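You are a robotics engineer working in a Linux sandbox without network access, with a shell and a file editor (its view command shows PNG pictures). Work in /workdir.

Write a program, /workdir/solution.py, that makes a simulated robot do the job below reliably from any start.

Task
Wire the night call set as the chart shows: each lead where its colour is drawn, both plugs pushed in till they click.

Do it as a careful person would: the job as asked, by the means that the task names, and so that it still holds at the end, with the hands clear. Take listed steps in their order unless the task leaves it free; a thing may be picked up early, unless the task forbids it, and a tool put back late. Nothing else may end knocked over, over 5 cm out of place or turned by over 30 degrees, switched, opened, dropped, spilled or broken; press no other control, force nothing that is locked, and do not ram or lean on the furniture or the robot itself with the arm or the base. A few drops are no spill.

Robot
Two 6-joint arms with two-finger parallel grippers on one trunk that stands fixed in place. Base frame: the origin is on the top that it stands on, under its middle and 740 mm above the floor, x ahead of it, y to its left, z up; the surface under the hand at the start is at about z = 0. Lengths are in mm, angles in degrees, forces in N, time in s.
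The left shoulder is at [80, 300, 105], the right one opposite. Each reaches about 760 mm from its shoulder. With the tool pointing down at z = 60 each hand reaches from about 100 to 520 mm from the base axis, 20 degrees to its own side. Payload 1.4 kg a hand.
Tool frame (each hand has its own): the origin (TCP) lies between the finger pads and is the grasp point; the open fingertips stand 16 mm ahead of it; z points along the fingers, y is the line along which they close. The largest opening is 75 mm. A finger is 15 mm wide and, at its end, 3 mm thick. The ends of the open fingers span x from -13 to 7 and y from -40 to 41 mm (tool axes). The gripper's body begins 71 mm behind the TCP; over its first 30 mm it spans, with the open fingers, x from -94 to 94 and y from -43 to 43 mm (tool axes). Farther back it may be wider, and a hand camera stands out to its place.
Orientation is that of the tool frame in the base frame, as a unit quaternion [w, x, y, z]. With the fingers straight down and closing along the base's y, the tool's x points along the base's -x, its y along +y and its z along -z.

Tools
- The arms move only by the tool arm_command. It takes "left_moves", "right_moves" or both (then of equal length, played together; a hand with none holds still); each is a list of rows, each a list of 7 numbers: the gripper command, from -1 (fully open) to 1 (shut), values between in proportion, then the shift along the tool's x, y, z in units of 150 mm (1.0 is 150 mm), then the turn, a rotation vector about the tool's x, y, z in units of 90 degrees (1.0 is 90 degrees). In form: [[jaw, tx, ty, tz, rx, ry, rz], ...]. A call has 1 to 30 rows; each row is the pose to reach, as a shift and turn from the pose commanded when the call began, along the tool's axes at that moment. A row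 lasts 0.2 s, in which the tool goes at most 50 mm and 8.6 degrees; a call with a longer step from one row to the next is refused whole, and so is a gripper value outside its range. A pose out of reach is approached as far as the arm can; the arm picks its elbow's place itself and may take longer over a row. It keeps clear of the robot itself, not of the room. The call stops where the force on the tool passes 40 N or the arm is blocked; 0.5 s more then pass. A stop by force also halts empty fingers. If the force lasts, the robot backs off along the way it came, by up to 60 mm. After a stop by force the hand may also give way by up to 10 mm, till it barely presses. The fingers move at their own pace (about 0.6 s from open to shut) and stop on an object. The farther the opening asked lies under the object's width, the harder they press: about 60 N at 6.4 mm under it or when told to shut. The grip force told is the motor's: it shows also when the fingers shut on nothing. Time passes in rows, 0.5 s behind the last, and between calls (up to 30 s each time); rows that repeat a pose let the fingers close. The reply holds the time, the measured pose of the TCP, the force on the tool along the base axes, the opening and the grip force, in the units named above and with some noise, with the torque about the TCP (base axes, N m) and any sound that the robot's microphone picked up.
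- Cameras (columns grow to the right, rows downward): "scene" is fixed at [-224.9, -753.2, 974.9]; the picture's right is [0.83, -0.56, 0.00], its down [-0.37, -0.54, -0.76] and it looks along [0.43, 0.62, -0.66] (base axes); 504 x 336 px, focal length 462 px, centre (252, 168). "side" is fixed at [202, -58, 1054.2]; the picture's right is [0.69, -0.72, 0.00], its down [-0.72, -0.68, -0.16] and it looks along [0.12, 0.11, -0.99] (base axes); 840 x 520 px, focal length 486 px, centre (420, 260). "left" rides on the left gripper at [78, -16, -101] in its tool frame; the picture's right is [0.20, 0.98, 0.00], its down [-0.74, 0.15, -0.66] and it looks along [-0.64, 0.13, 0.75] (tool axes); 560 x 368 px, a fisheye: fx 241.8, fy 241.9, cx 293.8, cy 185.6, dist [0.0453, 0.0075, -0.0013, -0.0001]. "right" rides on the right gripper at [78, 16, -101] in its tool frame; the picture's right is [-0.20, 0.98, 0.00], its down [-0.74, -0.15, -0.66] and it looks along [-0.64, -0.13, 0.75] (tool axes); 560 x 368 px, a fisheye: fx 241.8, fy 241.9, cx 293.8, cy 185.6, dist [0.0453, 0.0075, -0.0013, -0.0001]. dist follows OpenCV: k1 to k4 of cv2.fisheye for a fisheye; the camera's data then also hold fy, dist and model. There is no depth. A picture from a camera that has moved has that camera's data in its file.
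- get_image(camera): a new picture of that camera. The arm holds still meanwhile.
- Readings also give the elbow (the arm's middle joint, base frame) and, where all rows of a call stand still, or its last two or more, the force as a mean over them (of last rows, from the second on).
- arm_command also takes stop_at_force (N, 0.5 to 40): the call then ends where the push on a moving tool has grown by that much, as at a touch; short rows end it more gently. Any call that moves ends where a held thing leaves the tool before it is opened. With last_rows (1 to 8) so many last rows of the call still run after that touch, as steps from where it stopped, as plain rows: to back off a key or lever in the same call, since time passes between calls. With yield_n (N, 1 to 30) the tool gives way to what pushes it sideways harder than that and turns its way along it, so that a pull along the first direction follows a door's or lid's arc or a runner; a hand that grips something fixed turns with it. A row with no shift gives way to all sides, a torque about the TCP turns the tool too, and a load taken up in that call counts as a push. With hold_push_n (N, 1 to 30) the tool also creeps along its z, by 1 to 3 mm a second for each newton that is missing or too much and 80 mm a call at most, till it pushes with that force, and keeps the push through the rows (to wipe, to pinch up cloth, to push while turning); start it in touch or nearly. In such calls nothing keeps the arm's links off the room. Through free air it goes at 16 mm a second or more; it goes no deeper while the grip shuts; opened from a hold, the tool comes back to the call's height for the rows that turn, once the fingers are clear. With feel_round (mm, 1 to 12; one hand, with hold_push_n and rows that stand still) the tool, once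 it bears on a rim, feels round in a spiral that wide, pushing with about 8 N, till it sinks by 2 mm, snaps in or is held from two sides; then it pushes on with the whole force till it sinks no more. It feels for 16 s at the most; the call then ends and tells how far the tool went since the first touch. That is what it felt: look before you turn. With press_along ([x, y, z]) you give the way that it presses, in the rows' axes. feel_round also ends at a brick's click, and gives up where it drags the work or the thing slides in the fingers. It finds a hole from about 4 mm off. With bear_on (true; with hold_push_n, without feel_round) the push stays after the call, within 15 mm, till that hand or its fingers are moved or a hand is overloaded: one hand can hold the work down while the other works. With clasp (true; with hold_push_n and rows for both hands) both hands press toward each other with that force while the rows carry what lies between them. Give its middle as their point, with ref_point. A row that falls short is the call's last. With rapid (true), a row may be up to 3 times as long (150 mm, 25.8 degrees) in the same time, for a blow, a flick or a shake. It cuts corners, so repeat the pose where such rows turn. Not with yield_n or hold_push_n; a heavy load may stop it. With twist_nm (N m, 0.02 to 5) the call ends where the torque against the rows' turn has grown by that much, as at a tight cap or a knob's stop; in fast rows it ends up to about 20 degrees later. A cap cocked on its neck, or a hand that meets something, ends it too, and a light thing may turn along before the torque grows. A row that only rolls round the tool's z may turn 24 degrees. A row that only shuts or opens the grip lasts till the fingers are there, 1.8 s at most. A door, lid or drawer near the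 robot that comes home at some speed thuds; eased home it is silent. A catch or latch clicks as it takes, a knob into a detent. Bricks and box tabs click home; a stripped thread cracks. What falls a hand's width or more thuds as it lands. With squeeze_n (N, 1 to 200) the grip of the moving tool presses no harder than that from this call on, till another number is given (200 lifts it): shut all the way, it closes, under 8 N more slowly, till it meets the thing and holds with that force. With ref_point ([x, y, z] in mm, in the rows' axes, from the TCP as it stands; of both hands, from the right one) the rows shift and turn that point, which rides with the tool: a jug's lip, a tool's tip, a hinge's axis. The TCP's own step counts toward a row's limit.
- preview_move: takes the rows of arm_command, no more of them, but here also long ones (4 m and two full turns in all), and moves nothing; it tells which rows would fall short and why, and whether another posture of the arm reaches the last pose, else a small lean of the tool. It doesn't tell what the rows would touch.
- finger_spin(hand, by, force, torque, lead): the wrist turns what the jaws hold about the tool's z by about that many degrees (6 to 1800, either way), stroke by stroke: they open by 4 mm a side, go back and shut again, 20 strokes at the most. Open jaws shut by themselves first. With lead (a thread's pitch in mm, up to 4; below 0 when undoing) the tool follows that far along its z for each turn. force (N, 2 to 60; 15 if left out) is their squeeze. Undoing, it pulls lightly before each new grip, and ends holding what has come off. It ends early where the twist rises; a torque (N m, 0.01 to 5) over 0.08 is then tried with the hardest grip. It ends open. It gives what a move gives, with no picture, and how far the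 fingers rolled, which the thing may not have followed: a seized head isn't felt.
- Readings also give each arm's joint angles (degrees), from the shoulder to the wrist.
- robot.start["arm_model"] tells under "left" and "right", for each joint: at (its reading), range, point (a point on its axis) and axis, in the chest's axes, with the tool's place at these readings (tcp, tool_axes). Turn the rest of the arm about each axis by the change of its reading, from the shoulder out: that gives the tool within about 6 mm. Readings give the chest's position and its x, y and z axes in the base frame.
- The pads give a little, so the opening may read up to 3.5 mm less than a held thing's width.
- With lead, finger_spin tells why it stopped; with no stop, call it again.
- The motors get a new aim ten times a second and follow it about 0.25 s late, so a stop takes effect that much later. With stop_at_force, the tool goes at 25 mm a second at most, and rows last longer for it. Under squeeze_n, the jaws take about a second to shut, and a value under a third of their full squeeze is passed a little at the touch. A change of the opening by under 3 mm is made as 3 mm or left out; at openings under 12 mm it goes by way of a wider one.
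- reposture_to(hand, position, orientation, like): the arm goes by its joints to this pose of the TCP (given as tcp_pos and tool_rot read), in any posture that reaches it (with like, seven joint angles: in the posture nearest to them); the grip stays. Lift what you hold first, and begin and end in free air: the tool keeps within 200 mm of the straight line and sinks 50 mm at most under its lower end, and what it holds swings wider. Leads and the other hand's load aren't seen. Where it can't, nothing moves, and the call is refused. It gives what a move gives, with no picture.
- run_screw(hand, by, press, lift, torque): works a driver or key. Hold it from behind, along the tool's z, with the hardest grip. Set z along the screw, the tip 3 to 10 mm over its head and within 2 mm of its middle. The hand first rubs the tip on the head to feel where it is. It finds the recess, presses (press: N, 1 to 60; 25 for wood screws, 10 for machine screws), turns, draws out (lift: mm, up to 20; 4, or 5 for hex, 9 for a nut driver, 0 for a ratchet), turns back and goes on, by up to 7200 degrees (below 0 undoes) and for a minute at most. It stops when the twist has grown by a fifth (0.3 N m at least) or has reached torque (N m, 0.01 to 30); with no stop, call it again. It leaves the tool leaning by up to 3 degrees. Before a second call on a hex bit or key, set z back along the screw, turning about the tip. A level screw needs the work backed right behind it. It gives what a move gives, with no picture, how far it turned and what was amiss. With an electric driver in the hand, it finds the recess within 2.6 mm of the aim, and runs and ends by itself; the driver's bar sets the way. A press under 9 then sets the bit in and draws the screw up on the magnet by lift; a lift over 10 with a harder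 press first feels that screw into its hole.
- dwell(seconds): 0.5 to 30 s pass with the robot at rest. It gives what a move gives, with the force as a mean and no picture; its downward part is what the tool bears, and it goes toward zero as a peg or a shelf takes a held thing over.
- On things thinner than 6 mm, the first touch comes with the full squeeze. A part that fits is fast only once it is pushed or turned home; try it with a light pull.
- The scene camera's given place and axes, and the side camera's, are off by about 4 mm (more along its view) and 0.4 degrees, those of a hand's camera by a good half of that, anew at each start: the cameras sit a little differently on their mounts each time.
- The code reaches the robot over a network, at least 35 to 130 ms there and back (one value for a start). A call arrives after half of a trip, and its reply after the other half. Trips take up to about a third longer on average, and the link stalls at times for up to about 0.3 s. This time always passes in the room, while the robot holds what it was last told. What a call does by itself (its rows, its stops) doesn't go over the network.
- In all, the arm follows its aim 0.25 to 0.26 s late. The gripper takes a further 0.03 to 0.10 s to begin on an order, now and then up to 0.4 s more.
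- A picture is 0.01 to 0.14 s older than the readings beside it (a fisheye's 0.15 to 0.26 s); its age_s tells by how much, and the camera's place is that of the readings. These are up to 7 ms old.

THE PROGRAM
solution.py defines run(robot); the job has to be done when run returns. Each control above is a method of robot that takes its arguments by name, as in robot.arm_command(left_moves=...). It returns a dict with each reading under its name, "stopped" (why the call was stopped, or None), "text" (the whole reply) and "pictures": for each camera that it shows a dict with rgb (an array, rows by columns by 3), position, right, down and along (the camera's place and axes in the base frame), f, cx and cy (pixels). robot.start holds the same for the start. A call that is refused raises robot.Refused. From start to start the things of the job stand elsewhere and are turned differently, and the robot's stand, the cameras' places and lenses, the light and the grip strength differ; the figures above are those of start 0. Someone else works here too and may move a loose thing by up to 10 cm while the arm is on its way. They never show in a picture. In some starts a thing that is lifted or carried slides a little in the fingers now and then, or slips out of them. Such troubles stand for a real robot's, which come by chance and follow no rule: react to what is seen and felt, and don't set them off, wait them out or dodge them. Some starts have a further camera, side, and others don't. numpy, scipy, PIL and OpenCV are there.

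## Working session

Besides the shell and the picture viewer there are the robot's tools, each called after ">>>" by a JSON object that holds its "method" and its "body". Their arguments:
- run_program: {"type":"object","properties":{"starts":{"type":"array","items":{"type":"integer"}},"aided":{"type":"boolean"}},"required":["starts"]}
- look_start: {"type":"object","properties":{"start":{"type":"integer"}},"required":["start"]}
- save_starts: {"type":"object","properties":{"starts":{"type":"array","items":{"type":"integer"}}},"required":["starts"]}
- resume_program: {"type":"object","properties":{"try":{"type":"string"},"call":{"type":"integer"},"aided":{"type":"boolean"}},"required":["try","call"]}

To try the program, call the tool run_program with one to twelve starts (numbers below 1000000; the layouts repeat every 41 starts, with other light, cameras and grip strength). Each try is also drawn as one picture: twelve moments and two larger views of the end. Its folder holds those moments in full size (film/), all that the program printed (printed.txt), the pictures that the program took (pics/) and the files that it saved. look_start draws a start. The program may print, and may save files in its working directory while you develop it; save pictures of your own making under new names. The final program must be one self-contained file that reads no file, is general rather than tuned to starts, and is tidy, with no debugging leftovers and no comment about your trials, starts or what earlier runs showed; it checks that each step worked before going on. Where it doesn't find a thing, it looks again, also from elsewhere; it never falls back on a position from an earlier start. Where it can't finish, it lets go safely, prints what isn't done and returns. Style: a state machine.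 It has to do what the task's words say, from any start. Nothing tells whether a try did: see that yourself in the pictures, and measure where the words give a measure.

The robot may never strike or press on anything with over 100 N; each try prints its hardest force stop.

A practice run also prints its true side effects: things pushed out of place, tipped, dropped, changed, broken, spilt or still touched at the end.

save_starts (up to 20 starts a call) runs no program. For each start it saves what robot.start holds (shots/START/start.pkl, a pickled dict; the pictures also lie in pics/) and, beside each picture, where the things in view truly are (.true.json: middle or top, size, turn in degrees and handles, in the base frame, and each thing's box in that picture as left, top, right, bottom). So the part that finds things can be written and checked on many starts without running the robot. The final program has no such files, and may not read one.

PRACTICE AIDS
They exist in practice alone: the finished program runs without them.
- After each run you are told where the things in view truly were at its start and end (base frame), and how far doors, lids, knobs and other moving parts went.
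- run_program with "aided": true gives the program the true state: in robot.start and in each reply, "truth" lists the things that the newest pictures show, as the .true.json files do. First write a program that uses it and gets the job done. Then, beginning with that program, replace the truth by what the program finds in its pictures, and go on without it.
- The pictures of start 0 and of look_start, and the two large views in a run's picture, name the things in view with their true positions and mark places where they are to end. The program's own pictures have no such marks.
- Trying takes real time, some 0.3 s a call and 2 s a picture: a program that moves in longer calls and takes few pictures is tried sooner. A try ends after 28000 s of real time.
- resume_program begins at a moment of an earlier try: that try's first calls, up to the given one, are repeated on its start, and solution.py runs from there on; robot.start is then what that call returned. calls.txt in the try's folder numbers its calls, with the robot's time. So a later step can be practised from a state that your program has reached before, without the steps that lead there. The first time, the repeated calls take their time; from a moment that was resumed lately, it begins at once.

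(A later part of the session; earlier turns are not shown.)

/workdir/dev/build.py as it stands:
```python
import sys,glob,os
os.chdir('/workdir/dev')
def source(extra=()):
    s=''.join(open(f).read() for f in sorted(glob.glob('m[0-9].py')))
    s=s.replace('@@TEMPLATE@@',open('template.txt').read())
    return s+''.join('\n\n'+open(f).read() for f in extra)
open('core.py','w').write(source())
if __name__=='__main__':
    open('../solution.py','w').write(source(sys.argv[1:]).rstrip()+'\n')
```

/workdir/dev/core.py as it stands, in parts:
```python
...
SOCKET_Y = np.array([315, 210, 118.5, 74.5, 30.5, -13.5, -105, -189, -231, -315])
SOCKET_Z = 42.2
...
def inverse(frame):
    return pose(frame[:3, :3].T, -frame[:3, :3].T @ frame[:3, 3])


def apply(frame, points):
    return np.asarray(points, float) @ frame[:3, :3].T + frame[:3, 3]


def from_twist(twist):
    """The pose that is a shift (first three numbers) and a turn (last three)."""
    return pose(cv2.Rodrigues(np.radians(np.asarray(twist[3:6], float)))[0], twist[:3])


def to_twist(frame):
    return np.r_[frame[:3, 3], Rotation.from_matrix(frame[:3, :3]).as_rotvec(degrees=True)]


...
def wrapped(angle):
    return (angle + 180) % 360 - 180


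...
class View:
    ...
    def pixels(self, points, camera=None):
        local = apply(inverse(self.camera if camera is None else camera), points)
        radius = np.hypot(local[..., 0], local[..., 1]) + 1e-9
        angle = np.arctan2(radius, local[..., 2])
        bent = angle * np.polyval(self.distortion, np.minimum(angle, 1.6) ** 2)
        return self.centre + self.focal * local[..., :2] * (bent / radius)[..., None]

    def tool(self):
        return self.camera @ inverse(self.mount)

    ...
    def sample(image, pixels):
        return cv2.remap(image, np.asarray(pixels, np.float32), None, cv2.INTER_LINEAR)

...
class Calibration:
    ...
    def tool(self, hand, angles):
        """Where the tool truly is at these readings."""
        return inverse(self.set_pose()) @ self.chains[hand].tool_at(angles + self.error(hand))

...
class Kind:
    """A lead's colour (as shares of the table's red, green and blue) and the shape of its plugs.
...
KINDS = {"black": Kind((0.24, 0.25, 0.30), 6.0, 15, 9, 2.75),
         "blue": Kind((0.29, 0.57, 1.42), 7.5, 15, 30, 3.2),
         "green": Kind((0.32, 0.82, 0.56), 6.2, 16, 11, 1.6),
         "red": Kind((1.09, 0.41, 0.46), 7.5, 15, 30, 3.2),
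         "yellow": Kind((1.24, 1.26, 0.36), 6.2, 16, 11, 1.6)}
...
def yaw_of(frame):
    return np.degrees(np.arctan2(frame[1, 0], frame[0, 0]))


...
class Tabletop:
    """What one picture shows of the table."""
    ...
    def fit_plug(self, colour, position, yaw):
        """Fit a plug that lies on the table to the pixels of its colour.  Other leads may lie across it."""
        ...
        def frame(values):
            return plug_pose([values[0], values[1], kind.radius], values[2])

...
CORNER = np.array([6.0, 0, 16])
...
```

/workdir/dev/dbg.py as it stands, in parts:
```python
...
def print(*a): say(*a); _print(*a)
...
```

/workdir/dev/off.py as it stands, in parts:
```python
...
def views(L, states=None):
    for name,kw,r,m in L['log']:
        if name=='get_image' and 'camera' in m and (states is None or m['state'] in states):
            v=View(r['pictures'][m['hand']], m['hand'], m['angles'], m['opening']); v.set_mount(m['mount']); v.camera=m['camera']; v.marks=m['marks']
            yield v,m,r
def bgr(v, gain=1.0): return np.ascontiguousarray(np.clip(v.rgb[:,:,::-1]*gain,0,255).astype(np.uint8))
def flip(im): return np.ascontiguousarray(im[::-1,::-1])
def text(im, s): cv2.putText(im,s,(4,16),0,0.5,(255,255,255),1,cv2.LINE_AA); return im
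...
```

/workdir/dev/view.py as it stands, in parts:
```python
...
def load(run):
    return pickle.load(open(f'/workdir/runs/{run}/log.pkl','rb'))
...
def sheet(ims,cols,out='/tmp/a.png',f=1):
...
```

View /workdir/runs/015_start0/film.png

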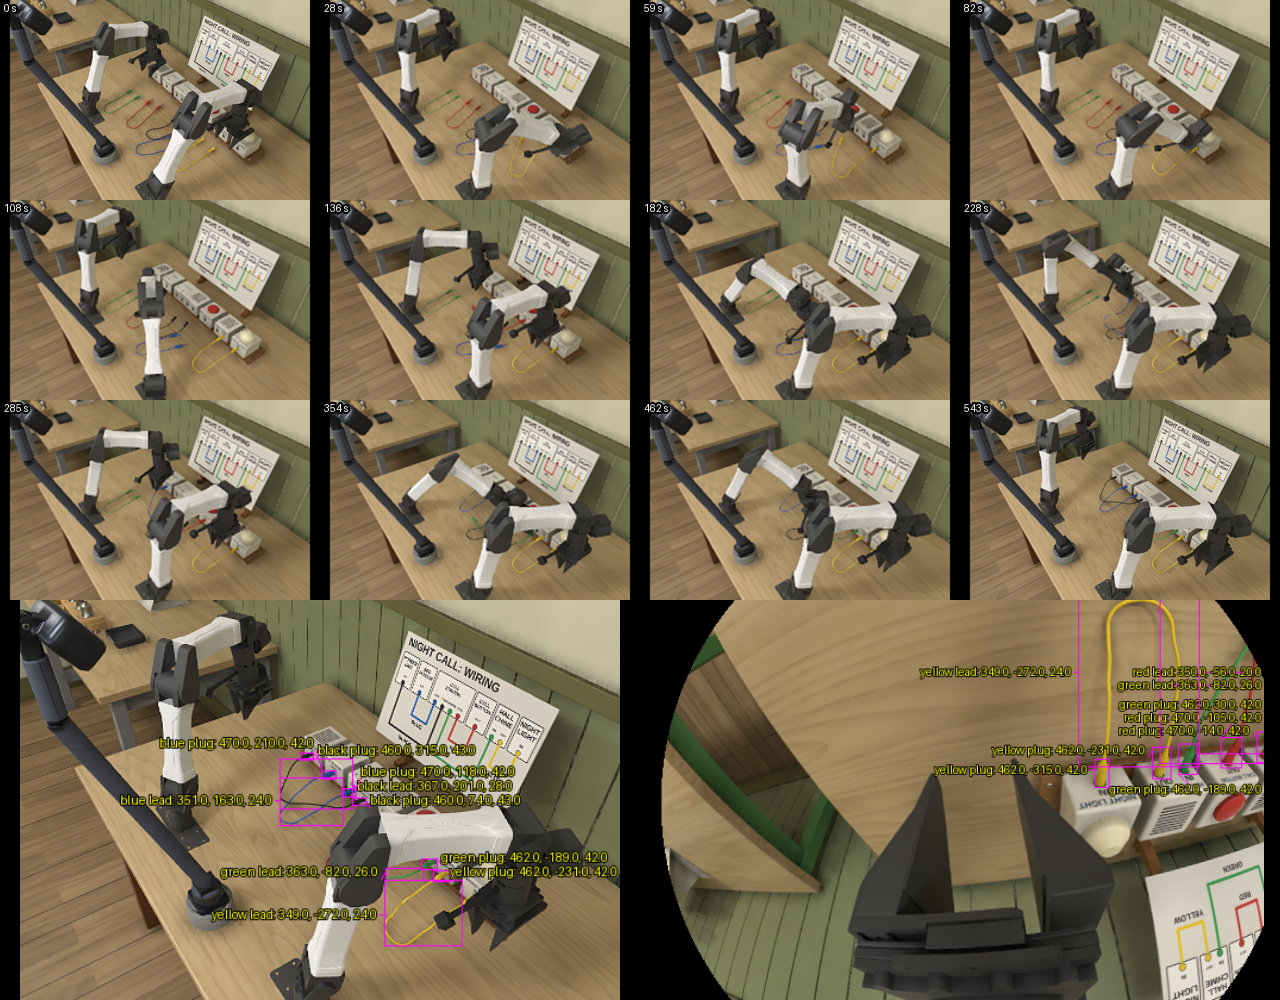

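```bash
cd /workdir/dev; cat > te.py <<'EOF'
# true error of the estimated plug pose at each look near a socket
import sys
from off import *
def plugs_true(r,colour): return [t for t in r.get('truth',[]) if t['name']==colour+' plug']
def true_set(L):
    W=('black','blue','blue','black','green','red','red','green','yellow','yellow')
    S=[m['set'] for n,k,r,m in L['log'] if 'set' in m][-1]; A,B=[],[]
    for n,k,r,m in L['log']:
        if 'filled' in m and m['state']=='survey':
            for s in m['filled']:
                kd=KINDS[W[s]]; p=np.array([-kd.half+(kd.tip-kd.half-9.5)/2+(1.5 if kd.pin==11 else 0),SOCKET_Y[s],SOCKET_Z])
                c=[np.array(t['centre'],float) for t in plugs_true(r,W[s]) if np.linalg.norm(t['centre']-apply(S,p))<30]
                if c: A.append(p);B.append(c[0])
    A,B=np.array(A),np.array(B)
    x=least_squares(lambda x:np.r_[(apply(from_twist([x[0],x[1],x[2],0,0,x[3]]),A)-B).ravel(),0.01*(x[3]-to_twist(S)[5])],[*S[:3,3],0]).x
    return from_twist([x[0],x[1],x[2],0,0,x[3]])
if __name__=='__main__':
  for run in sys.argv[1:]:
    L=load(run); S=true_set(L); print(run,to_twist(S))
    V=list(views(L,['inspect','align','withdraw']))
    for v,m,r in V:
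        if m['socket'] is None or m['held'] is None or m['state']=='inspect': continue
        kd=KINDS[m['colour']]; P=v.tool()@m['held']; c=(kd.tip-kd.half-9.5)/2+(1.5 if kd.pin==11 else 0)
        mine=apply(P,[c,0,0]); ts=[t for t in plugs_true(r,m['colour']) if np.linalg.norm(apply(inverse(S),t['centre'])-mine)<25]
        if not ts: continue
        t=ts[0]; tc=apply(inverse(S),t['centre']); yaw=wrapped(t['yaw']+90-yaw_of(S)); yaw=(yaw+90)%180-90; pitch=t['tilt']-90
        tip=tc+(kd.tip-c)*np.array([1,np.sin(np.radians(yaw)),np.sin(np.radians(pitch))])-[0,SOCKET_Y[m['socket']],SOCKET_Z]
        print('#%d %s %s s%d roll %3.0f marks %2d'%(m['n'],m['hand'][0],m['colour'][:3],m['socket'],to_twist(P)[3],v.marks),'centre err',tc-mine,'yaw %.1f/%.1f pitch %.1f/%.1f'%(yaw,yaw_of(P),pitch,np.degrees(np.arcsin(P[2,0]))),'true tip',tip,'mine',apply(P,[kd.tip,0,0])-[0,SOCKET_Y[m['socket']],SOCKET_Z])
EOF
python3 te.py 015_start0; python3 - <<'EOF'
import sys; sys.path.insert(0,'/workdir/dev')
from off import *
L=load('015_start0')
ims=[text(flip(bgr(v)),'#%d'%m['n']) for v,m,r in views(L) if m['n'] in (151,154,237,240,267,269,272,274,300)]
sheet(ims,3)
print([t for t in L['log'][154][2]['truth']][:3])
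EOF
```

```text
015_start0 [475.1   -0.13  -0.15   0.     0.     0.1 ]
#25 r yel s9 roll  38 marks 17 centre err [-0.28 -0.34 -0.59] yaw -0.1/-0.3 pitch 1.0/0.1 true tip [-4.92 -2.86 -0.62] mine [-4.64 -2.6  -0.4 ]
#27 r yel s9 roll  38 marks 16 centre err [-0.52  0.06 -0.36] yaw -1.1/-0.1 pitch 0.0/-0.6 true tip [-7.91  1.71 -1.05] mine [-7.4   2.1  -0.94]
#29 r yel s9 roll  38 marks 17 centre err [-0.39 -0.37 -0.68] yaw -0.1/-0.0 pitch 1.0/-0.2 true tip [-4.92  0.14 -0.62] mine [-4.53  0.54 -0.44]
#57 r yel s8 roll  38 marks 18 centre err [-0.15  0.49  0.57] yaw -0.1/-0.3 pitch 1.0/-0.2 true tip [-4.77 -0.86  2.38] mine [-4.62 -1.44  1.3 ]
#59 r yel s8 roll  38 marks 19 centre err [0.61 0.48 0.05] yaw -0.1/0.1 pitch 1.0/-0.1 true tip [-4.76  1.14 -0.62] mine [-5.37  0.75 -1.14]
#61 r yel s8 roll  38 marks 19 centre err [ 0.39 -0.13 -0.47] yaw -0.1/0.0 pitch 1.0/0.0 true tip [-4.76  1.14  0.38] mine [-5.16  1.33  0.44]
#63 r yel s8 roll  38 marks 19 centre err [ 0.12 -0.16 -0.  ] yaw -0.1/-0.1 pitch 1.0/0.2 true tip [-5.77  0.14 -0.62] mine [-5.89  0.32 -0.97]
#91 r red s6 roll  25 marks 22 centre err [ 0.02 -0.22  0.51] yaw -0.1/-0.1 pitch 0.0/-0.2 true tip [-4.54  0.13  0.95] mine [-4.56  0.35  0.3 ]
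#122 r red s5 roll  38 marks 20 centre err [-0.08 -1.    0.35] yaw -0.1/0.0 pitch 1.0/0.0 true tip [-4.38 -2.37  0.56] mine [-4.3  -1.3  -0.38]
#124 r red s5 roll  38 marks 19 centre err [-0.84 -0.66  0.12] yaw -0.1/0.0 pitch 0.0/-0.3 true tip [-5.37 -0.36 -0.05] mine [-4.53  0.37 -0.33]
#154 l blu s2 roll -38 marks 17 centre err [-2.86 -0.41  1.37] yaw -0.1/-0.4 pitch 0.0/0.3 true tip [-7.14 -0.36  1.95] mine [-4.28 -0.11  0.77]
#177 l blu s2 roll -38 marks 18 centre err [-6.26  2.86  6.07] yaw 9.9/-0.3 pitch 26.0/-1.1 true tip [ 1.87  6.66 12.18] mine [ 8.12 -2.37 -9.79]
#205 l blu s1 roll -25 marks 16 centre err [-0.55 -0.03  0.63] yaw 1.9/0.4 pitch -1.0/-0.1 true tip [-2.97  1.35  1.34] mine [-2.42  0.48  1.25]
#207 l blu s1 roll -25 marks 16 centre err [-0.45 -0.31  0.  ] yaw 0.9/-0.3 pitch 0.0/-0.0 true tip [-6.97 -0.25 -1.05] mine [-6.52 -0.64 -1.05]
#209 l blu s1 roll -25 marks 16 centre err [-0.14 -0.12  0.79] yaw 0.9/0.3 pitch 0.0/0.2 true tip [-4.97 -0.26  0.95] mine [-4.84 -0.52  0.28]
#240 l blu s2 roll -38 marks 18 centre err [-4.08 -0.34  1.21] yaw -0.1/0.0 pitch 0.0/0.1 true tip [-7.14 -0.36  0.95] mine [-3.06  0.07 -0.23]
#272 l gre s7 roll -38 marks  0 centre err [-1.18 -0.46 -3.96] yaw -0.1/0.0 pitch 1.0/0.2 true tip [-4.69 -1.86 -1.62] mine [-3.51 -1.36  1.99]
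#274 l gre s7 roll -38 marks  0 centre err [-0.79 -0.07 -4.65] yaw -0.1/0.0 pitch 1.0/0.1 true tip [-5.69  0.14 -3.62] mine [-4.9   0.26  0.62]
#285 l gre s7 roll -38 marks  0 centre err [-2.1  -0.64 -3.9 ] yaw -1.1/-0.1 pitch 1.0/0.3 true tip [-6.69 -2.29 -0.62] mine [-4.59 -1.22  2.99]
#287 l gre s7 roll -38 marks  0 centre err [-2.87  0.14 -4.17] yaw -0.1/0.2 pitch 1.0/0.2 true tip [-7.69 -0.86 -3.62] mine [-4.82 -0.87  0.19]
#298 l gre s7 roll -39 marks  0 centre err [-2.5  -0.06 -3.81] yaw -1.1/-0.0 pitch 2.0/0.7 true tip [-6.69 -1.29  5.81] mine [-4.19 -0.77  9.06]
#300 l gre s7 roll -38 marks  9 centre err [-1.11  0.1  -0.89] yaw -1.1/-0.2 pitch 2.0/-0.1 true tip [-7.69 -0.29 -0.19] mine [-6.58 -0.02 -0.2 ]
#302 l gre s7 roll -39 marks  9 centre err [-0.37 -0.33  0.53] yaw -0.1/0.3 pitch 2.0/0.1 true tip [-3.69  1.13  3.81] mine [-3.32  1.65  2.47]
#333 r gre s4 roll  10 marks 26 centre err [-0.64 -0.64  0.77] yaw -0.1/-0.0 pitch 1.0/-0.1 true tip [-5.29  1.64  1.38] mine [-4.65  2.31  0.14]
#335 r gre s4 roll  10 marks 26 centre err [-0.48 -0.29  0.43] yaw -0.1/0.0 pitch 2.0/0.1 true tip [-6.3  -1.36  0.81] mine [-5.81 -1.01 -0.45]
#337 r gre s4 roll  10 marks 26 centre err [-0.85 -0.08  0.65] yaw -0.1/-0.1 pitch 2.0/0.2 true tip [-5.3  -0.36  1.81] mine [-4.45 -0.3   0.4 ]
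#368 l bla s0 roll -38 marks 13 centre err [-0.84  0.35  2.36] yaw -0.1/0.2 pitch -2.0/-0.0 true tip [-5.28  2.14  2.1 ] mine [-4.44  1.9   0.57]
#370 l bla s0 roll -38 marks 12 centre err [-0.85  0.57  2.11] yaw -0.1/-0.4 pitch -2.0/0.3 true tip [-5.28 -0.86  2.1 ] mine [-4.44 -1.57  0.95]
#372 l bla s0 roll -38 marks 12 centre err [-1.14  0.14  2.  ] yaw -0.1/0.2 pitch -2.0/-0.2 true tip [-5.28  0.14  1.1 ] mine [-4.15  0.11 -0.13]
#403 l bla s3 roll -25 marks 24 centre err [ 0.03 -1.35  1.37] yaw -1.1/0.0 pitch -2.0/0.0 true tip [-3.72 -1.79  0.1 ] mine [-3.75  0.03 -0.4 ]
[{'name': 'black lead', 'centre': [285.0, -25.0, 2.0], 'corners': [[386.0, -60.0, 6.0], [360.0, 3.0, 6.0], [222.0, 15.0, 2.0], [219.0, -35.0, 2.0]], 'top_z': 6.0}, {'name': 'black plug', 'centre': [380.0, 11.0, 6.0], 'size': [12.0, 12.0, 48.0], 'yaw': -68.0, 'tilt': 90, 'foot_top_z': [0.0, 13.0]}, {'name': 'black plug', 'centre': [406.0, -52.0, 6.0], 'size': [12.0, 12.0, 48.0], 'yaw': -68.0, 'tilt': 90, 'foot_top_z': [0.0, 13.0]}]
```

View /tmp/a.png

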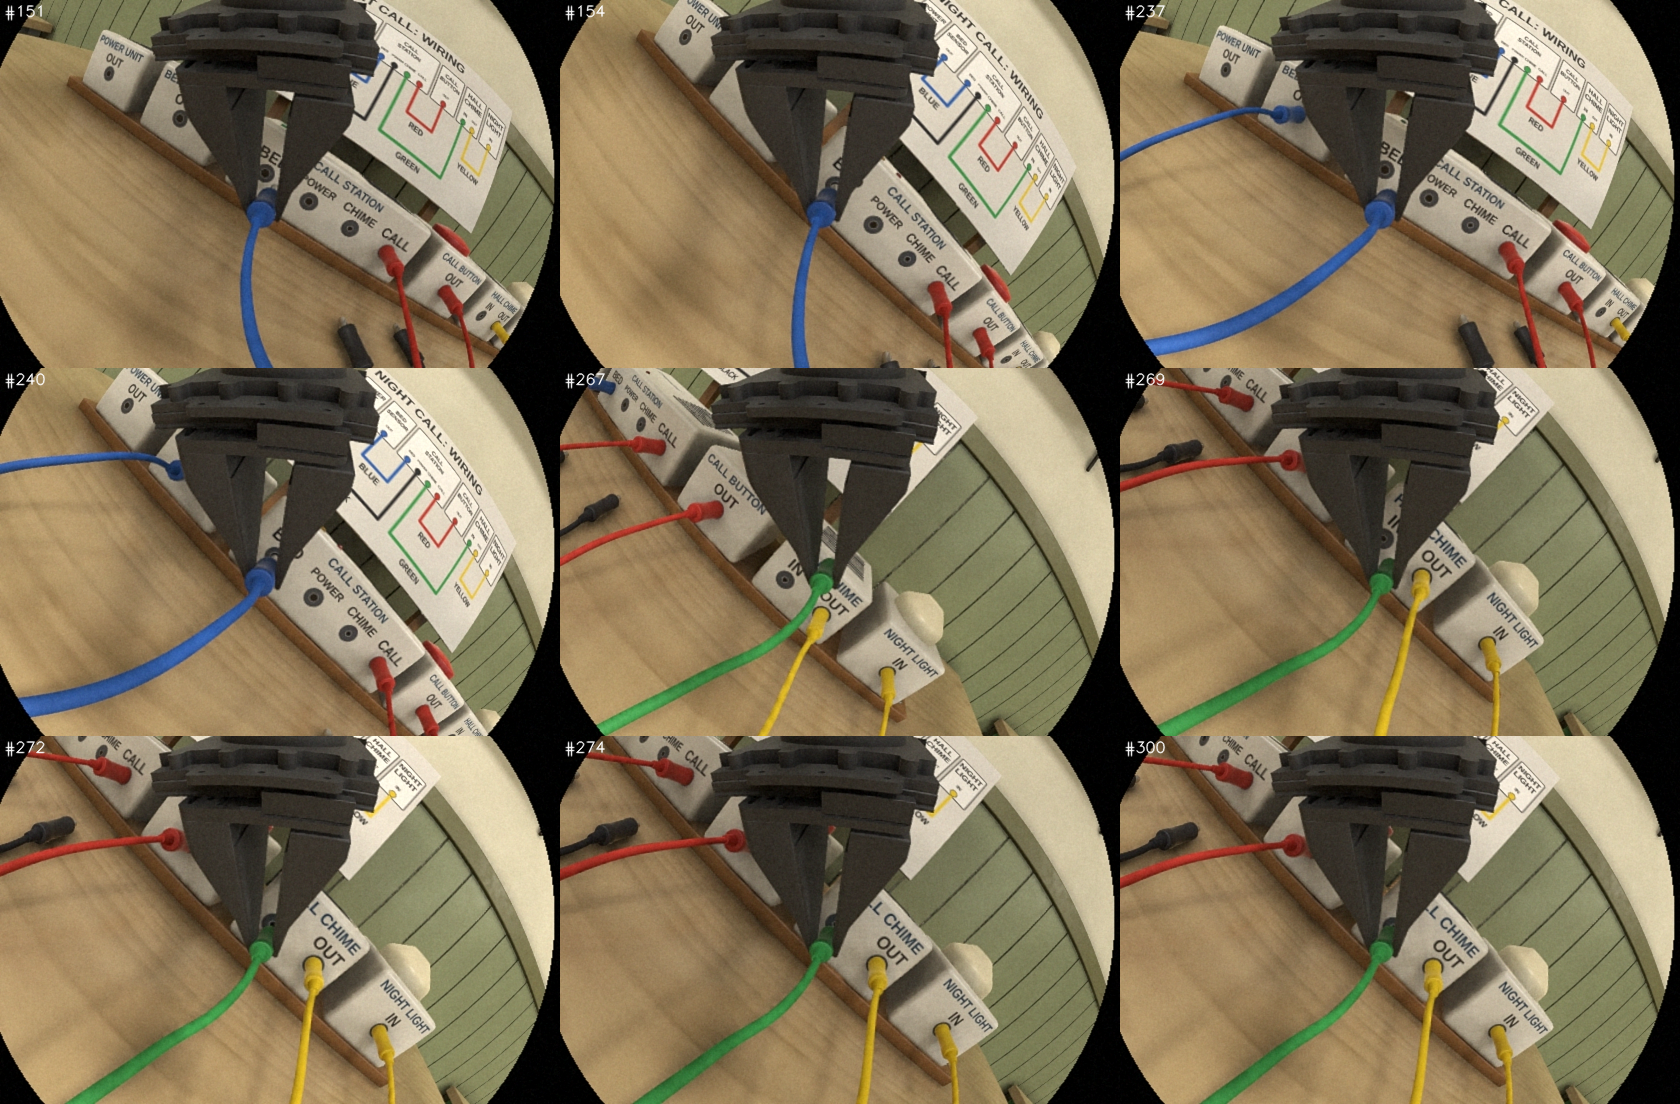

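```bash
cd /workdir/dev; cat > t30.py <<'EOF'
import sys
from te import *
for run in sys.argv[1:]:
    L=load(run); S=true_set(L)
    for v,m,r in views(L,['approach','reach_down','grip','carry','inspect']):
        kd=KINDS[m['colour']]; c=(kd.tip-kd.half-9.5)/2+(1.5 if kd.pin==11 else 0)
        P=m['plug'] if m['state'] in('approach','reach_down','grip') else v.tool()@m['held']
        mine=apply(P,[c,0,0]); ts=[apply(inverse(S),t['centre']) for t in plugs_true(r,m['colour'])]
        ts=[t for t in ts if np.linalg.norm(t-mine)<25]
        print('#%d %s %s %-10s marks %2d'%(m['n'],m['hand'][0],m['colour'][:3],m['state'],v.marks),'corner',apply(v.tool(),CORNER),'err(plug axes)',[P[:3,:3].T@(t-mine) for t in ts])
EOF
python3 t30.py 015_start0
```

```text
#12 r yel approach   marks 23 corner [ -82.31 -241.91   57.48] err(plug axes) [array([ 0.57,  0.4 , -0.05])]
#16 r yel reach_down marks 14 corner [ -80.29 -238.3     0.23] err(plug axes) [array([-0.13,  0.14, -0.05])]
#18 r yel grip       marks 13 corner [ -79.57 -238.21    0.47] err(plug axes) [array([0.93, 1.06, 0.95])]
#20 r yel carry      marks 17 corner [ -52.26 -297.13   87.85] err(plug axes) [array([ 0.52, -0.24, -0.1 ])]
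#22 r yel inspect    marks 16 corner [ -52.25 -297.66   35.92] err(plug axes) [array([0.49, 0.8 , 0.31])]
#44 r yel approach   marks 20 corner [ -80.47 -176.66   59.74] err(plug axes) [array([ 1.65,  0.66, -0.05])]
#48 r yel reach_down marks 15 corner [ -80.57 -173.5     0.1 ] err(plug axes) [array([ 0.89,  0.5 , -0.05])]
#50 r yel grip       marks 17 corner [ -79.96 -172.67    0.21] err(plug axes) [array([ 2.25,  0.88, -0.05])]
#52 r yel carry      marks 19 corner [ -53.09 -209.98   86.9 ] err(plug axes) [array([0.94, 0.21, 0.56])]
#54 r yel inspect    marks 17 corner [ -53.06 -211.69   34.15] err(plug axes) [array([ 0.96, -0.12,  0.46])]
#78 r red approach   marks 34 corner [-120.42  121.98   59.26] err(plug axes) [array([-0.14, -0.87,  0.65])]
#82 r red reach_down marks 20 corner [-120.5   121.57    0.43] err(plug axes) [array([-0.36, -0.66,  0.65])]
#84 r red grip       marks 22 corner [-120.58  122.17    0.15] err(plug axes) [array([-0.36, -0.66,  0.65])]
#86 r red carry      marks 27 corner [ -73.71 -114.71   83.92] err(plug axes) [array([-0.22, -0.17, -0.31])]
#88 r red inspect    marks 16 corner [ -72.31 -118.34   31.86] err(plug axes) [array([ 0.36, -0.03,  0.82])]
#109 r red approach   marks 16 corner [-135.18  127.48   59.79] err(plug axes) [array([ 0.24, -0.3 ,  0.65])]
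#113 r red reach_down marks 11 corner [-138.83  130.55    0.5 ] err(plug axes) [array([ 0.26, -0.72,  0.65])]
#115 r red grip       marks 11 corner [-141.35  131.74    0.31] err(plug axes) [array([0.12, 2.44, 0.65])]
#117 r red carry      marks 33 corner [-73.37   7.63  85.05] err(plug axes) [array([-0.58, -0.19,  0.78])]
#119 r red inspect    marks 23 corner [-71.53   3.33  33.24] err(plug axes) [array([-0.35, -0.71,  0.77])]
#141 l blu approach   marks 20 corner [-190.28 -140.5    56.24] err(plug axes) [array([-0.17,  0.32,  0.65])]
#145 l blu reach_down marks 23 corner [-185.72 -139.11    2.5 ] err(plug axes) [array([-1.14, -0.5 ,  0.65])]
#147 l blu grip       marks 26 corner [-186.   -140.12    2.48] err(plug axes) [array([-1.14, -0.5 ,  0.65])]
#149 l blu carry      marks 30 corner [-72.89 103.54  85.18] err(plug axes) [array([-2.76, -0.89,  1.11])]
#151 l blu inspect    marks 16 corner [-70.22 101.72  36.5 ] err(plug axes) [array([-3.41, -0.59,  2.  ])]
#181 l blu inspect    marks 16 corner [-69.97 103.5   32.95] err(plug axes) [array([-6.67, -1.02,  5.9 ])]
#192 l blu approach   marks 29 corner [-84.56 102.15  62.66] err(plug axes) [array([-0.3 , -0.73,  0.65])]
#196 l blu reach_down marks 16 corner [-84.5   99.19   0.78] err(plug axes) [array([-0.29, -0.54,  0.65])]
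#198 l blu grip       marks 17 corner [-83.43  97.54   0.81] err(plug axes) [array([ 0.63, -1.62,  0.65])]
#200 l blu carry      marks 24 corner [-71.62 190.63  82.77] err(plug axes) [array([-0.04, -0.74,  1.15])]
#202 l blu inspect    marks 18 corner [-70.61 192.49  32.42] err(plug axes) [array([-1.05, -0.31,  0.61])]
#227 l blu approach   marks  6 corner [-177.17  -63.06   61.73] err(plug axes) [array([-0.46, -0.35,  0.65])]
#231 l blu reach_down marks 12 corner [-181.27  -95.3     2.06] err(plug axes) [array([-4.47,  1.04,  0.65])]
#233 l blu grip       marks 13 corner [-184.    -95.16    1.66] err(plug axes) [array([-4.41, -3.96,  0.65])]
#235 l blu carry      marks 31 corner [-71.73  99.98  86.17] err(plug axes) [array([-5.  , -0.84,  1.45])]
#237 l blu inspect    marks 20 corner [-69.69 101.75  34.87] err(plug axes) [array([-5.03, -0.83,  1.81])]
#259 l gre approach   marks 19 corner [-169.61  260.18   58.91] err(plug axes) [array([ 0.26, -0.21, -0.05])]
#263 l gre reach_down marks 15 corner [-167.46  257.99    0.3 ] err(plug axes) [array([-0.36, -0.33, -0.05])]
#265 l gre grip       marks 15 corner [-166.62  257.64    0.26] err(plug axes) [array([-0.51, -1.32, -0.05])]
#267 l gre carry      marks 16 corner [ -52.69 -206.47   83.03] err(plug axes) [array([ 1.69,  0.24, -1.85])]
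#269 l gre inspect    marks  0 corner [ -51.9  -208.53   38.57] err(plug axes) [array([ 0.92,  2.56, -3.22])]
#282 l gre inspect    marks  0 corner [ -48.53 -209.33   36.9 ] err(plug axes) [array([ 1.63,  3.94, -3.55])]
#295 l gre inspect    marks  0 corner [ -54.87 -204.25   27.35] err(plug axes) [array([ 0.48,  4.89, -2.78])]
#320 r gre approach   marks 16 corner [-179.1    53.92   57.84] err(plug axes) [array([ 0.23, -0.45,  0.95])]
#324 r gre reach_down marks 12 corner [-181.04   57.87    0.57] err(plug axes) [array([-0.73, -1.3 ,  0.95])]
#326 r gre grip       marks 15 corner [-181.72   58.12    0.5 ] err(plug axes) [array([-0.82, -0.3 , -0.05])]
#328 r gre carry      marks 36 corner [-54.05  49.5   83.05] err(plug axes) [array([-0.33, -0.49,  1.29])]
#330 r gre inspect    marks 23 corner [-52.46  47.82  35.93] err(plug axes) [array([-0.85, -0.66,  1.46])]
#352 l bla approach   marks 16 corner [-125.13    1.55   61.83] err(plug axes) [array([ 0.55, -1.51,  0.15])]
#358 l bla reach_down marks  7 corner [-103.11    6.08    1.37] err(plug axes) [array([-0.37, -0.59,  0.15])]
#360 l bla grip       marks  8 corner [-102.94    5.43    1.74] err(plug axes) [array([ 0.43, -4.11,  0.15])]
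#363 l bla carry      marks 16 corner [-54.62 297.34  84.81] err(plug axes) [array([-0.72, -0.44,  0.95])]
#365 l bla inspect    marks 17 corner [-55.27 296.41  35.12] err(plug axes) [array([-1.04, -0.98,  1.4 ])]
#390 l bla approach   marks 12 corner [-139.52   77.23   58.68] err(plug axes) [array([ 1.55, -1.15,  1.15])]
#394 l bla reach_down marks  5 corner [-137.33   75.32    0.5 ] err(plug axes) [array([ 0.17, -1.46,  1.15])]
#396 l bla grip       marks  7 corner [-138.22   74.45    0.3 ] err(plug axes) [array([-0.42, -2.26,  1.15])]
#398 l bla carry      marks 31 corner [-51.52  85.35  83.15] err(plug axes) [array([-0.32, -0.85,  0.56])]
#400 l bla inspect    marks 24 corner [-49.77  86.12  35.91] err(plug axes) [array([-0.04, -0.74,  0.85])]
```

```bash
cd /workdir/dev; python3 - <<'EOF'
from te import *
L=load('015_start0')
for t in L['log'][0][2]['truth']:
    if 'plug' in t['name']: print(t)
v,m,r=[x for x in views(L) if x[1]['n']==12][0]
ims=[]
for v,m,r in views(L,['approach']):
    k=KINDS[m['colour']]; P=m['plug']
    g=apply(P,np.stack(np.broadcast_arrays(np.arange(-35,55,1/6)[None],np.arange(14,-14,-1/6)[:,None],0.),-1))
    im=np.ascontiguousarray(np.clip(v.sample(v.rgb,v.pixels(g))[...,::-1]*1.2,0,255).astype(np.uint8))
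    for x in (-k.half-9.5,-k.half,k.half,k.tip): cv2.line(im,(int((x+35)*6),0),(int((x+35)*6),30),(255,255,255),1)
    ims.append(im)
sheet(ims,3)
EOF
```

```text
{'name': 'black plug', 'centre': [380.0, 11.0, 6.0], 'size': [12.0, 12.0, 48.0], 'yaw': -68.0, 'tilt': 90, 'foot_top_z': [0.0, 12.0]}
{'name': 'black plug', 'centre': [406.0, -52.0, 6.0], 'size': [12.0, 12.0, 48.0], 'yaw': -68.0, 'tilt': 90, 'foot_top_z': [0.0, 13.0]}
{'name': 'blue plug', 'centre': [325.0, -81.0, 8.0], 'size': [15.0, 15.0, 69.0], 'yaw': -108.0, 'tilt': 90, 'foot_top_z': [0.0, 15.0]}
{'name': 'blue plug', 'centre': [304.0, -146.0, 8.0], 'size': [15.0, 15.0, 69.0], 'yaw': -108.0, 'tilt': 90, 'foot_top_z': [0.0, 15.0]}
{'name': 'red plug', 'centre': [348.0, 191.0, 8.0], 'size': [15.0, 15.0, 69.0], 'yaw': -71.0, 'tilt': 90, 'foot_top_z': [0.0, 15.0]}
{'name': 'red plug', 'centre': [370.0, 126.0, 8.0], 'size': [15.0, 15.0, 69.0], 'yaw': -71.0, 'tilt': 90, 'foot_top_z': [0.0, 15.0]}
{'name': 'green plug', 'centre': [303.0, 326.0, 6.0], 'size': [12.0, 12.0, 53.0], 'yaw': -80.0, 'tilt': 90, 'foot_top_z': [0.0, 12.0]}
{'name': 'green plug', 'centre': [315.0, 259.0, 6.0], 'size': [12.0, 12.0, 53.0], 'yaw': -80.0, 'tilt': 90, 'foot_top_z': [0.0, 12.0]}
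{'name': 'yellow plug', 'centre': [401.0, -171.0, 6.0], 'size': [12.0, 12.0, 53.0], 'yaw': -87.0, 'tilt': 90, 'foot_top_z': [0.0, 12.0]}
{'name': 'yellow plug', 'centre': [404.0, -239.0, 6.0], 'size': [12.0, 12.0, 53.0], 'yaw': -87.0, 'tilt': 90, 'foot_top_z': [0.0, 12.0]}
```

View /tmp/a.png

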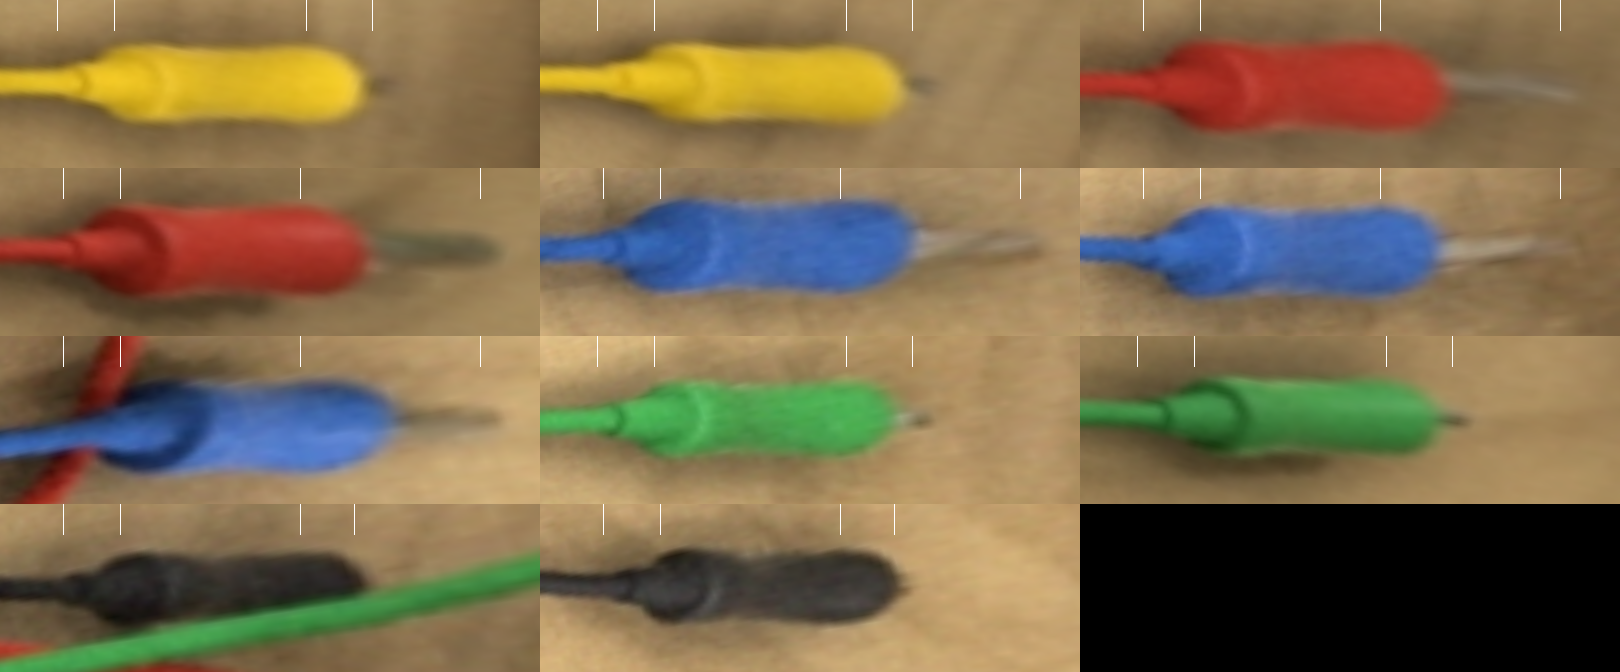

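```bash
cd /workdir/dev; python3 - <<'EOF'
from te import *
import core
for run in ('015_start0','014_start3','014_start2'):
  L=load(run); S=true_set(L)
  for v,m,r in views(L,['approach']):
    c=m['colour']; T=Tabletop(v); k0=KINDS[c]; out=[]
    for h in (14,14.5,15,15.5,16,16.5,17):
        KINDS[c]=Kind(k0.tint,k0.radius,h,k0.pin,k0.pin_radius)
        s=T.fit_plug(c,m['plug'][:3,3],yaw_of(m['plug']))
        out.append(s.fit if s else 0)
        if h==15 and s:
            ts=[apply(inverse(S),t['centre']) for t in plugs_true(r,c)]
            e=[ (s.frame[:3,:3].T@(t-s.position))[0] for t in ts if np.linalg.norm(t-s.position)<25]
    KINDS[c]=k0
    print(run,m['n'],c,np.round(np.array(out)*1000), 'true centre ahead by',e)
EOF
```

```text
015_start0 12 yellow [963. 968. 972. 974. 974. 972. 968.] true centre ahead by [np.float64(1.9971511335474565)]
015_start0 44 yellow [965. 969. 973. 973. 972. 970. 965.] true centre ahead by [np.float64(2.9933667661660093)]
015_start0 78 red [974. 982. 986. 987. 985. 980. 973.] true centre ahead by [np.float64(9.925358019509163)]
015_start0 109 red [965. 973. 979. 981. 979. 976. 971.] true centre ahead by [np.float64(10.501734643033942)]
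015_start0 141 blue [963. 973. 980. 984. 986. 985. 982.] true centre ahead by [np.float64(9.161913980517363)]
015_start0 192 blue [968. 976. 981. 982. 981. 978. 972.] true centre ahead by [np.float64(9.96464910719924)]
015_start0 227 blue [985. 986. 986. 984. 981. 978. 976.] true centre ahead by [np.float64(5.774929837730749)]
015_start0 259 green [973. 980. 984. 985. 983. 979. 973.] true centre ahead by [np.float64(1.7329531523752701)]
015_start0 320 green [972. 979. 982. 984. 983. 980. 976.] true centre ahead by [np.float64(1.2812820095662072)]
015_start0 352 black [962. 967. 969. 969. 966. 963. 959.] true centre ahead by [np.float64(-0.5891855981868575)]
015_start0 390 black [951. 956. 956. 954. 948. 940. 933.] true centre ahead by [np.float64(0.07206765975783559)]
014_start3 10 yellow [947. 953. 958. 960. 962. 960. 955.] true centre ahead by [np.float64(2.1072540884451665)]
014_start3 38 yellow [965. 970. 974. 975. 975. 972. 968.] true centre ahead by [np.float64(2.933448728030025)]
014_start3 70 black [943. 946. 947. 943. 937. 929. 922.] true centre ahead by [np.float64(0.4261071309837171)]
014_start3 96 black [945. 952. 958. 956. 955. 952. 947.] true centre ahead by [np.float64(0.0635135010556848)]
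014_start3 114 black [964. 969. 970. 968. 962. 956. 946.] true centre ahead by [np.float64(0.3296977361665784)]
014_start3 162 blue [968. 977. 982. 985. 985. 982. 977.] true centre ahead by [np.float64(9.918153429947768)]
014_start3 194 blue [973. 979. 984. 987. 986. 985. 982.] true centre ahead by [np.float64(9.466220143830823)]
014_start3 255 red [972. 978. 982. 982. 980. 975. 967.] true centre ahead by [np.float64(9.666717997174764)]
014_start3 257 green [980. 985. 988. 988. 985. 980. 973.] true centre ahead by [np.float64(1.9662522185785052)]
014_start3 272 red [972. 979. 984. 984. 981. 977. 970.] true centre ahead by [np.float64(9.836633450657748)]
014_start3 274 red [974. 981. 985. 986. 983. 978. 971.] true centre ahead by [np.float64(9.58456237284176)]
014_start3 305 red [965. 974. 980. 982. 981. 977. 971.] true centre ahead by [np.float64(10.902749349944086)]
014_start3 307 red [0 0 0 0 0 0 0] true centre ahead by [np.float64(10.902749349944086)]
014_start3 322 red [966. 975. 981. 984. 983. 979. 972.] true centre ahead by [np.float64(10.06808252514153)]
014_start3 324 green [0 0 0 0 0 0 0] true centre ahead by [np.float64(10.06808252514153)]
014_start3 342 red [968. 977. 982. 985. 984. 982. 978.] true centre ahead by [np.float64(9.821985278352924)]
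014_start3 344 green [982. 987. 988. 987. 984. 978. 971.] true centre ahead by [np.float64(0.8129367746361831)]
014_start3 373 green [981. 982. 982. 981. 978. 973. 970.] true centre ahead by [np.float64(2.0468351159332094)]
014_start3 375 red [0 0 0 0 0 0 0] true centre ahead by [np.float64(2.0468351159332094)]
014_start3 377 red [0 0 0 0 0 0 0] true centre ahead by [np.float64(2.0468351159332094)]
014_start3 396 green [985. 988. 989. 988. 986. 984. 981.] true centre ahead by [np.float64(2.182541014179988)]
014_start3 398 red [711. 732. 750. 693. 689. 725.   0.] true centre ahead by [np.float64(19.48955952361153)]
014_start3 417 red [958. 969. 977. 982. 983. 982. 978.] true centre ahead by [np.float64(9.240141048089598)]
014_start3 453 green [984. 985. 985. 985. 985. 985. 985.] true centre ahead by [np.float64(1.5670417903514227)]
014_start3 455 green [0 0 0 0 0 0 0] true centre ahead by [np.float64(1.5670417903514227)]
014_start3 470 green [0 0 0 0 0 0 0] true centre ahead by [np.float64(1.5670417903514227)]
014_start3 489 green [666. 670. 672. 670.   0. 668. 666.] true centre ahead by []
014_start3 507 green [788. 784. 780. 777. 775.   0. 781.] true centre ahead by [np.float64(17.893708983156124)]
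014_start3 525 green [968. 977. 983. 986. 987. 985. 981.] true centre ahead by [np.float64(1.1439922915560052)]
014_start2 10 yellow [959. 967. 972. 973. 974. 971. 967.] true centre ahead by [np.float64(-0.042243211814024705)]
014_start2 37 yellow [951. 957. 960. 963. 963. 960. 957.] true centre ahead by [np.float64(1.1305441216958125)]
014_start2 68 black [954. 964. 968. 969. 965. 962. 955.] true centre ahead by [np.float64(0.42041711047752245)]
014_start2 93 black [946. 954. 957. 957. 955. 949. 941.] true centre ahead by [np.float64(0.9969598837074729)]
014_start2 124 red [973. 981. 986. 986. 983. 979. 971.] true centre ahead by [np.float64(10.004653519610354)]
014_start2 159 red [833. 846. 842. 834. 805. 810. 780.] true centre ahead by [np.float64(20.121836313973372)]
014_start2 178 red [968. 976. 981. 983. 982. 977. 972.] true centre ahead by [np.float64(10.221183336815274)]
014_start2 215 green [980. 987. 990. 990. 988. 982. 976.] true centre ahead by [np.float64(1.7288598420107595)]
014_start2 243 green [979. 986. 989. 990. 987. 982. 973.] true centre ahead by [np.float64(2.5278521280773742)]
014_start2 261 green [971. 979. 983. 985. 984. 981. 976.] true centre ahead by [np.float64(1.5040663615710985)]
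014_start2 294 blue [971. 979. 984. 986. 985. 983. 978.] true centre ahead by [np.float64(9.851599155994112)]
014_start2 312 blue [969. 977. 982. 985. 985. 983. 979.] true centre ahead by [np.float64(8.409733475757966)]
014_start2 330 blue [968. 976. 982. 985. 985. 983. 978.] true centre ahead by [np.float64(9.604467957787916)]
014_start2 348 blue [969. 976. 981. 984. 984. 982. 978.] true centre ahead by [np.float64(9.722559601888305)]
014_start2 366 blue [970. 978. 984. 987. 987. 984. 980.] true centre ahead by [np.float64(9.474323090123068)]
014_start2 384 blue [970. 978. 984. 986. 986. 984. 979.] true centre ahead by [np.float64(9.987216888911451)]
014_start2 402 blue [969. 977. 983. 985. 985. 984. 979.] true centre ahead by [np.float64(9.362693336531034)]
014_start2 420 blue [971. 978. 984. 986. 986. 983. 979.] true centre ahead by [np.float64(9.871986318596756)]
014_start2 438 blue [966. 975. 981. 984. 985. 984. 980.] true centre ahead by [np.float64(9.809014494623845)]
014_start2 456 blue [963. 972. 979. 983. 984. 983. 980.] true centre ahead by [np.float64(9.258564245624708)]
014_start2 474 blue [970. 978. 983. 986. 986. 984. 980.] true centre ahead by [np.float64(9.24937193434959)]
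014_start2 492 blue [969. 979. 983. 986. 986. 984. 979.] true centre ahead by [np.float64(10.265424730219184)]
014_start2 510 blue [969. 978. 983. 986. 986. 983. 979.] true centre ahead by [np.float64(9.757720492356965)]
014_start2 528 blue [972. 980. 984. 986. 985. 982. 978.] true centre ahead by [np.float64(9.956901091648986)]
014_start2 546 blue [971. 978. 982. 985. 985. 983. 978.] true centre ahead by [np.float64(9.789311071076538)]
014_start2 564 blue [967. 975. 982. 985. 985. 983. 979.] true centre ahead by [np.float64(10.089958163298888)]
014_start2 582 blue [970. 978. 983. 985. 986. 983. 979.] true centre ahead by [np.float64(9.415595012337723)]
014_start2 600 blue [971. 978. 983. 986. 986. 983. 979.] true centre ahead by [np.float64(9.846987751546225)]
014_start2 618 blue [970. 978. 983. 986. 986. 984. 980.] true centre ahead by [np.float64(10.059621694515222)]
014_start2 636 blue [964. 973. 980. 983. 984. 982. 979.] true centre ahead by [np.float64(9.995905664451179)]
```

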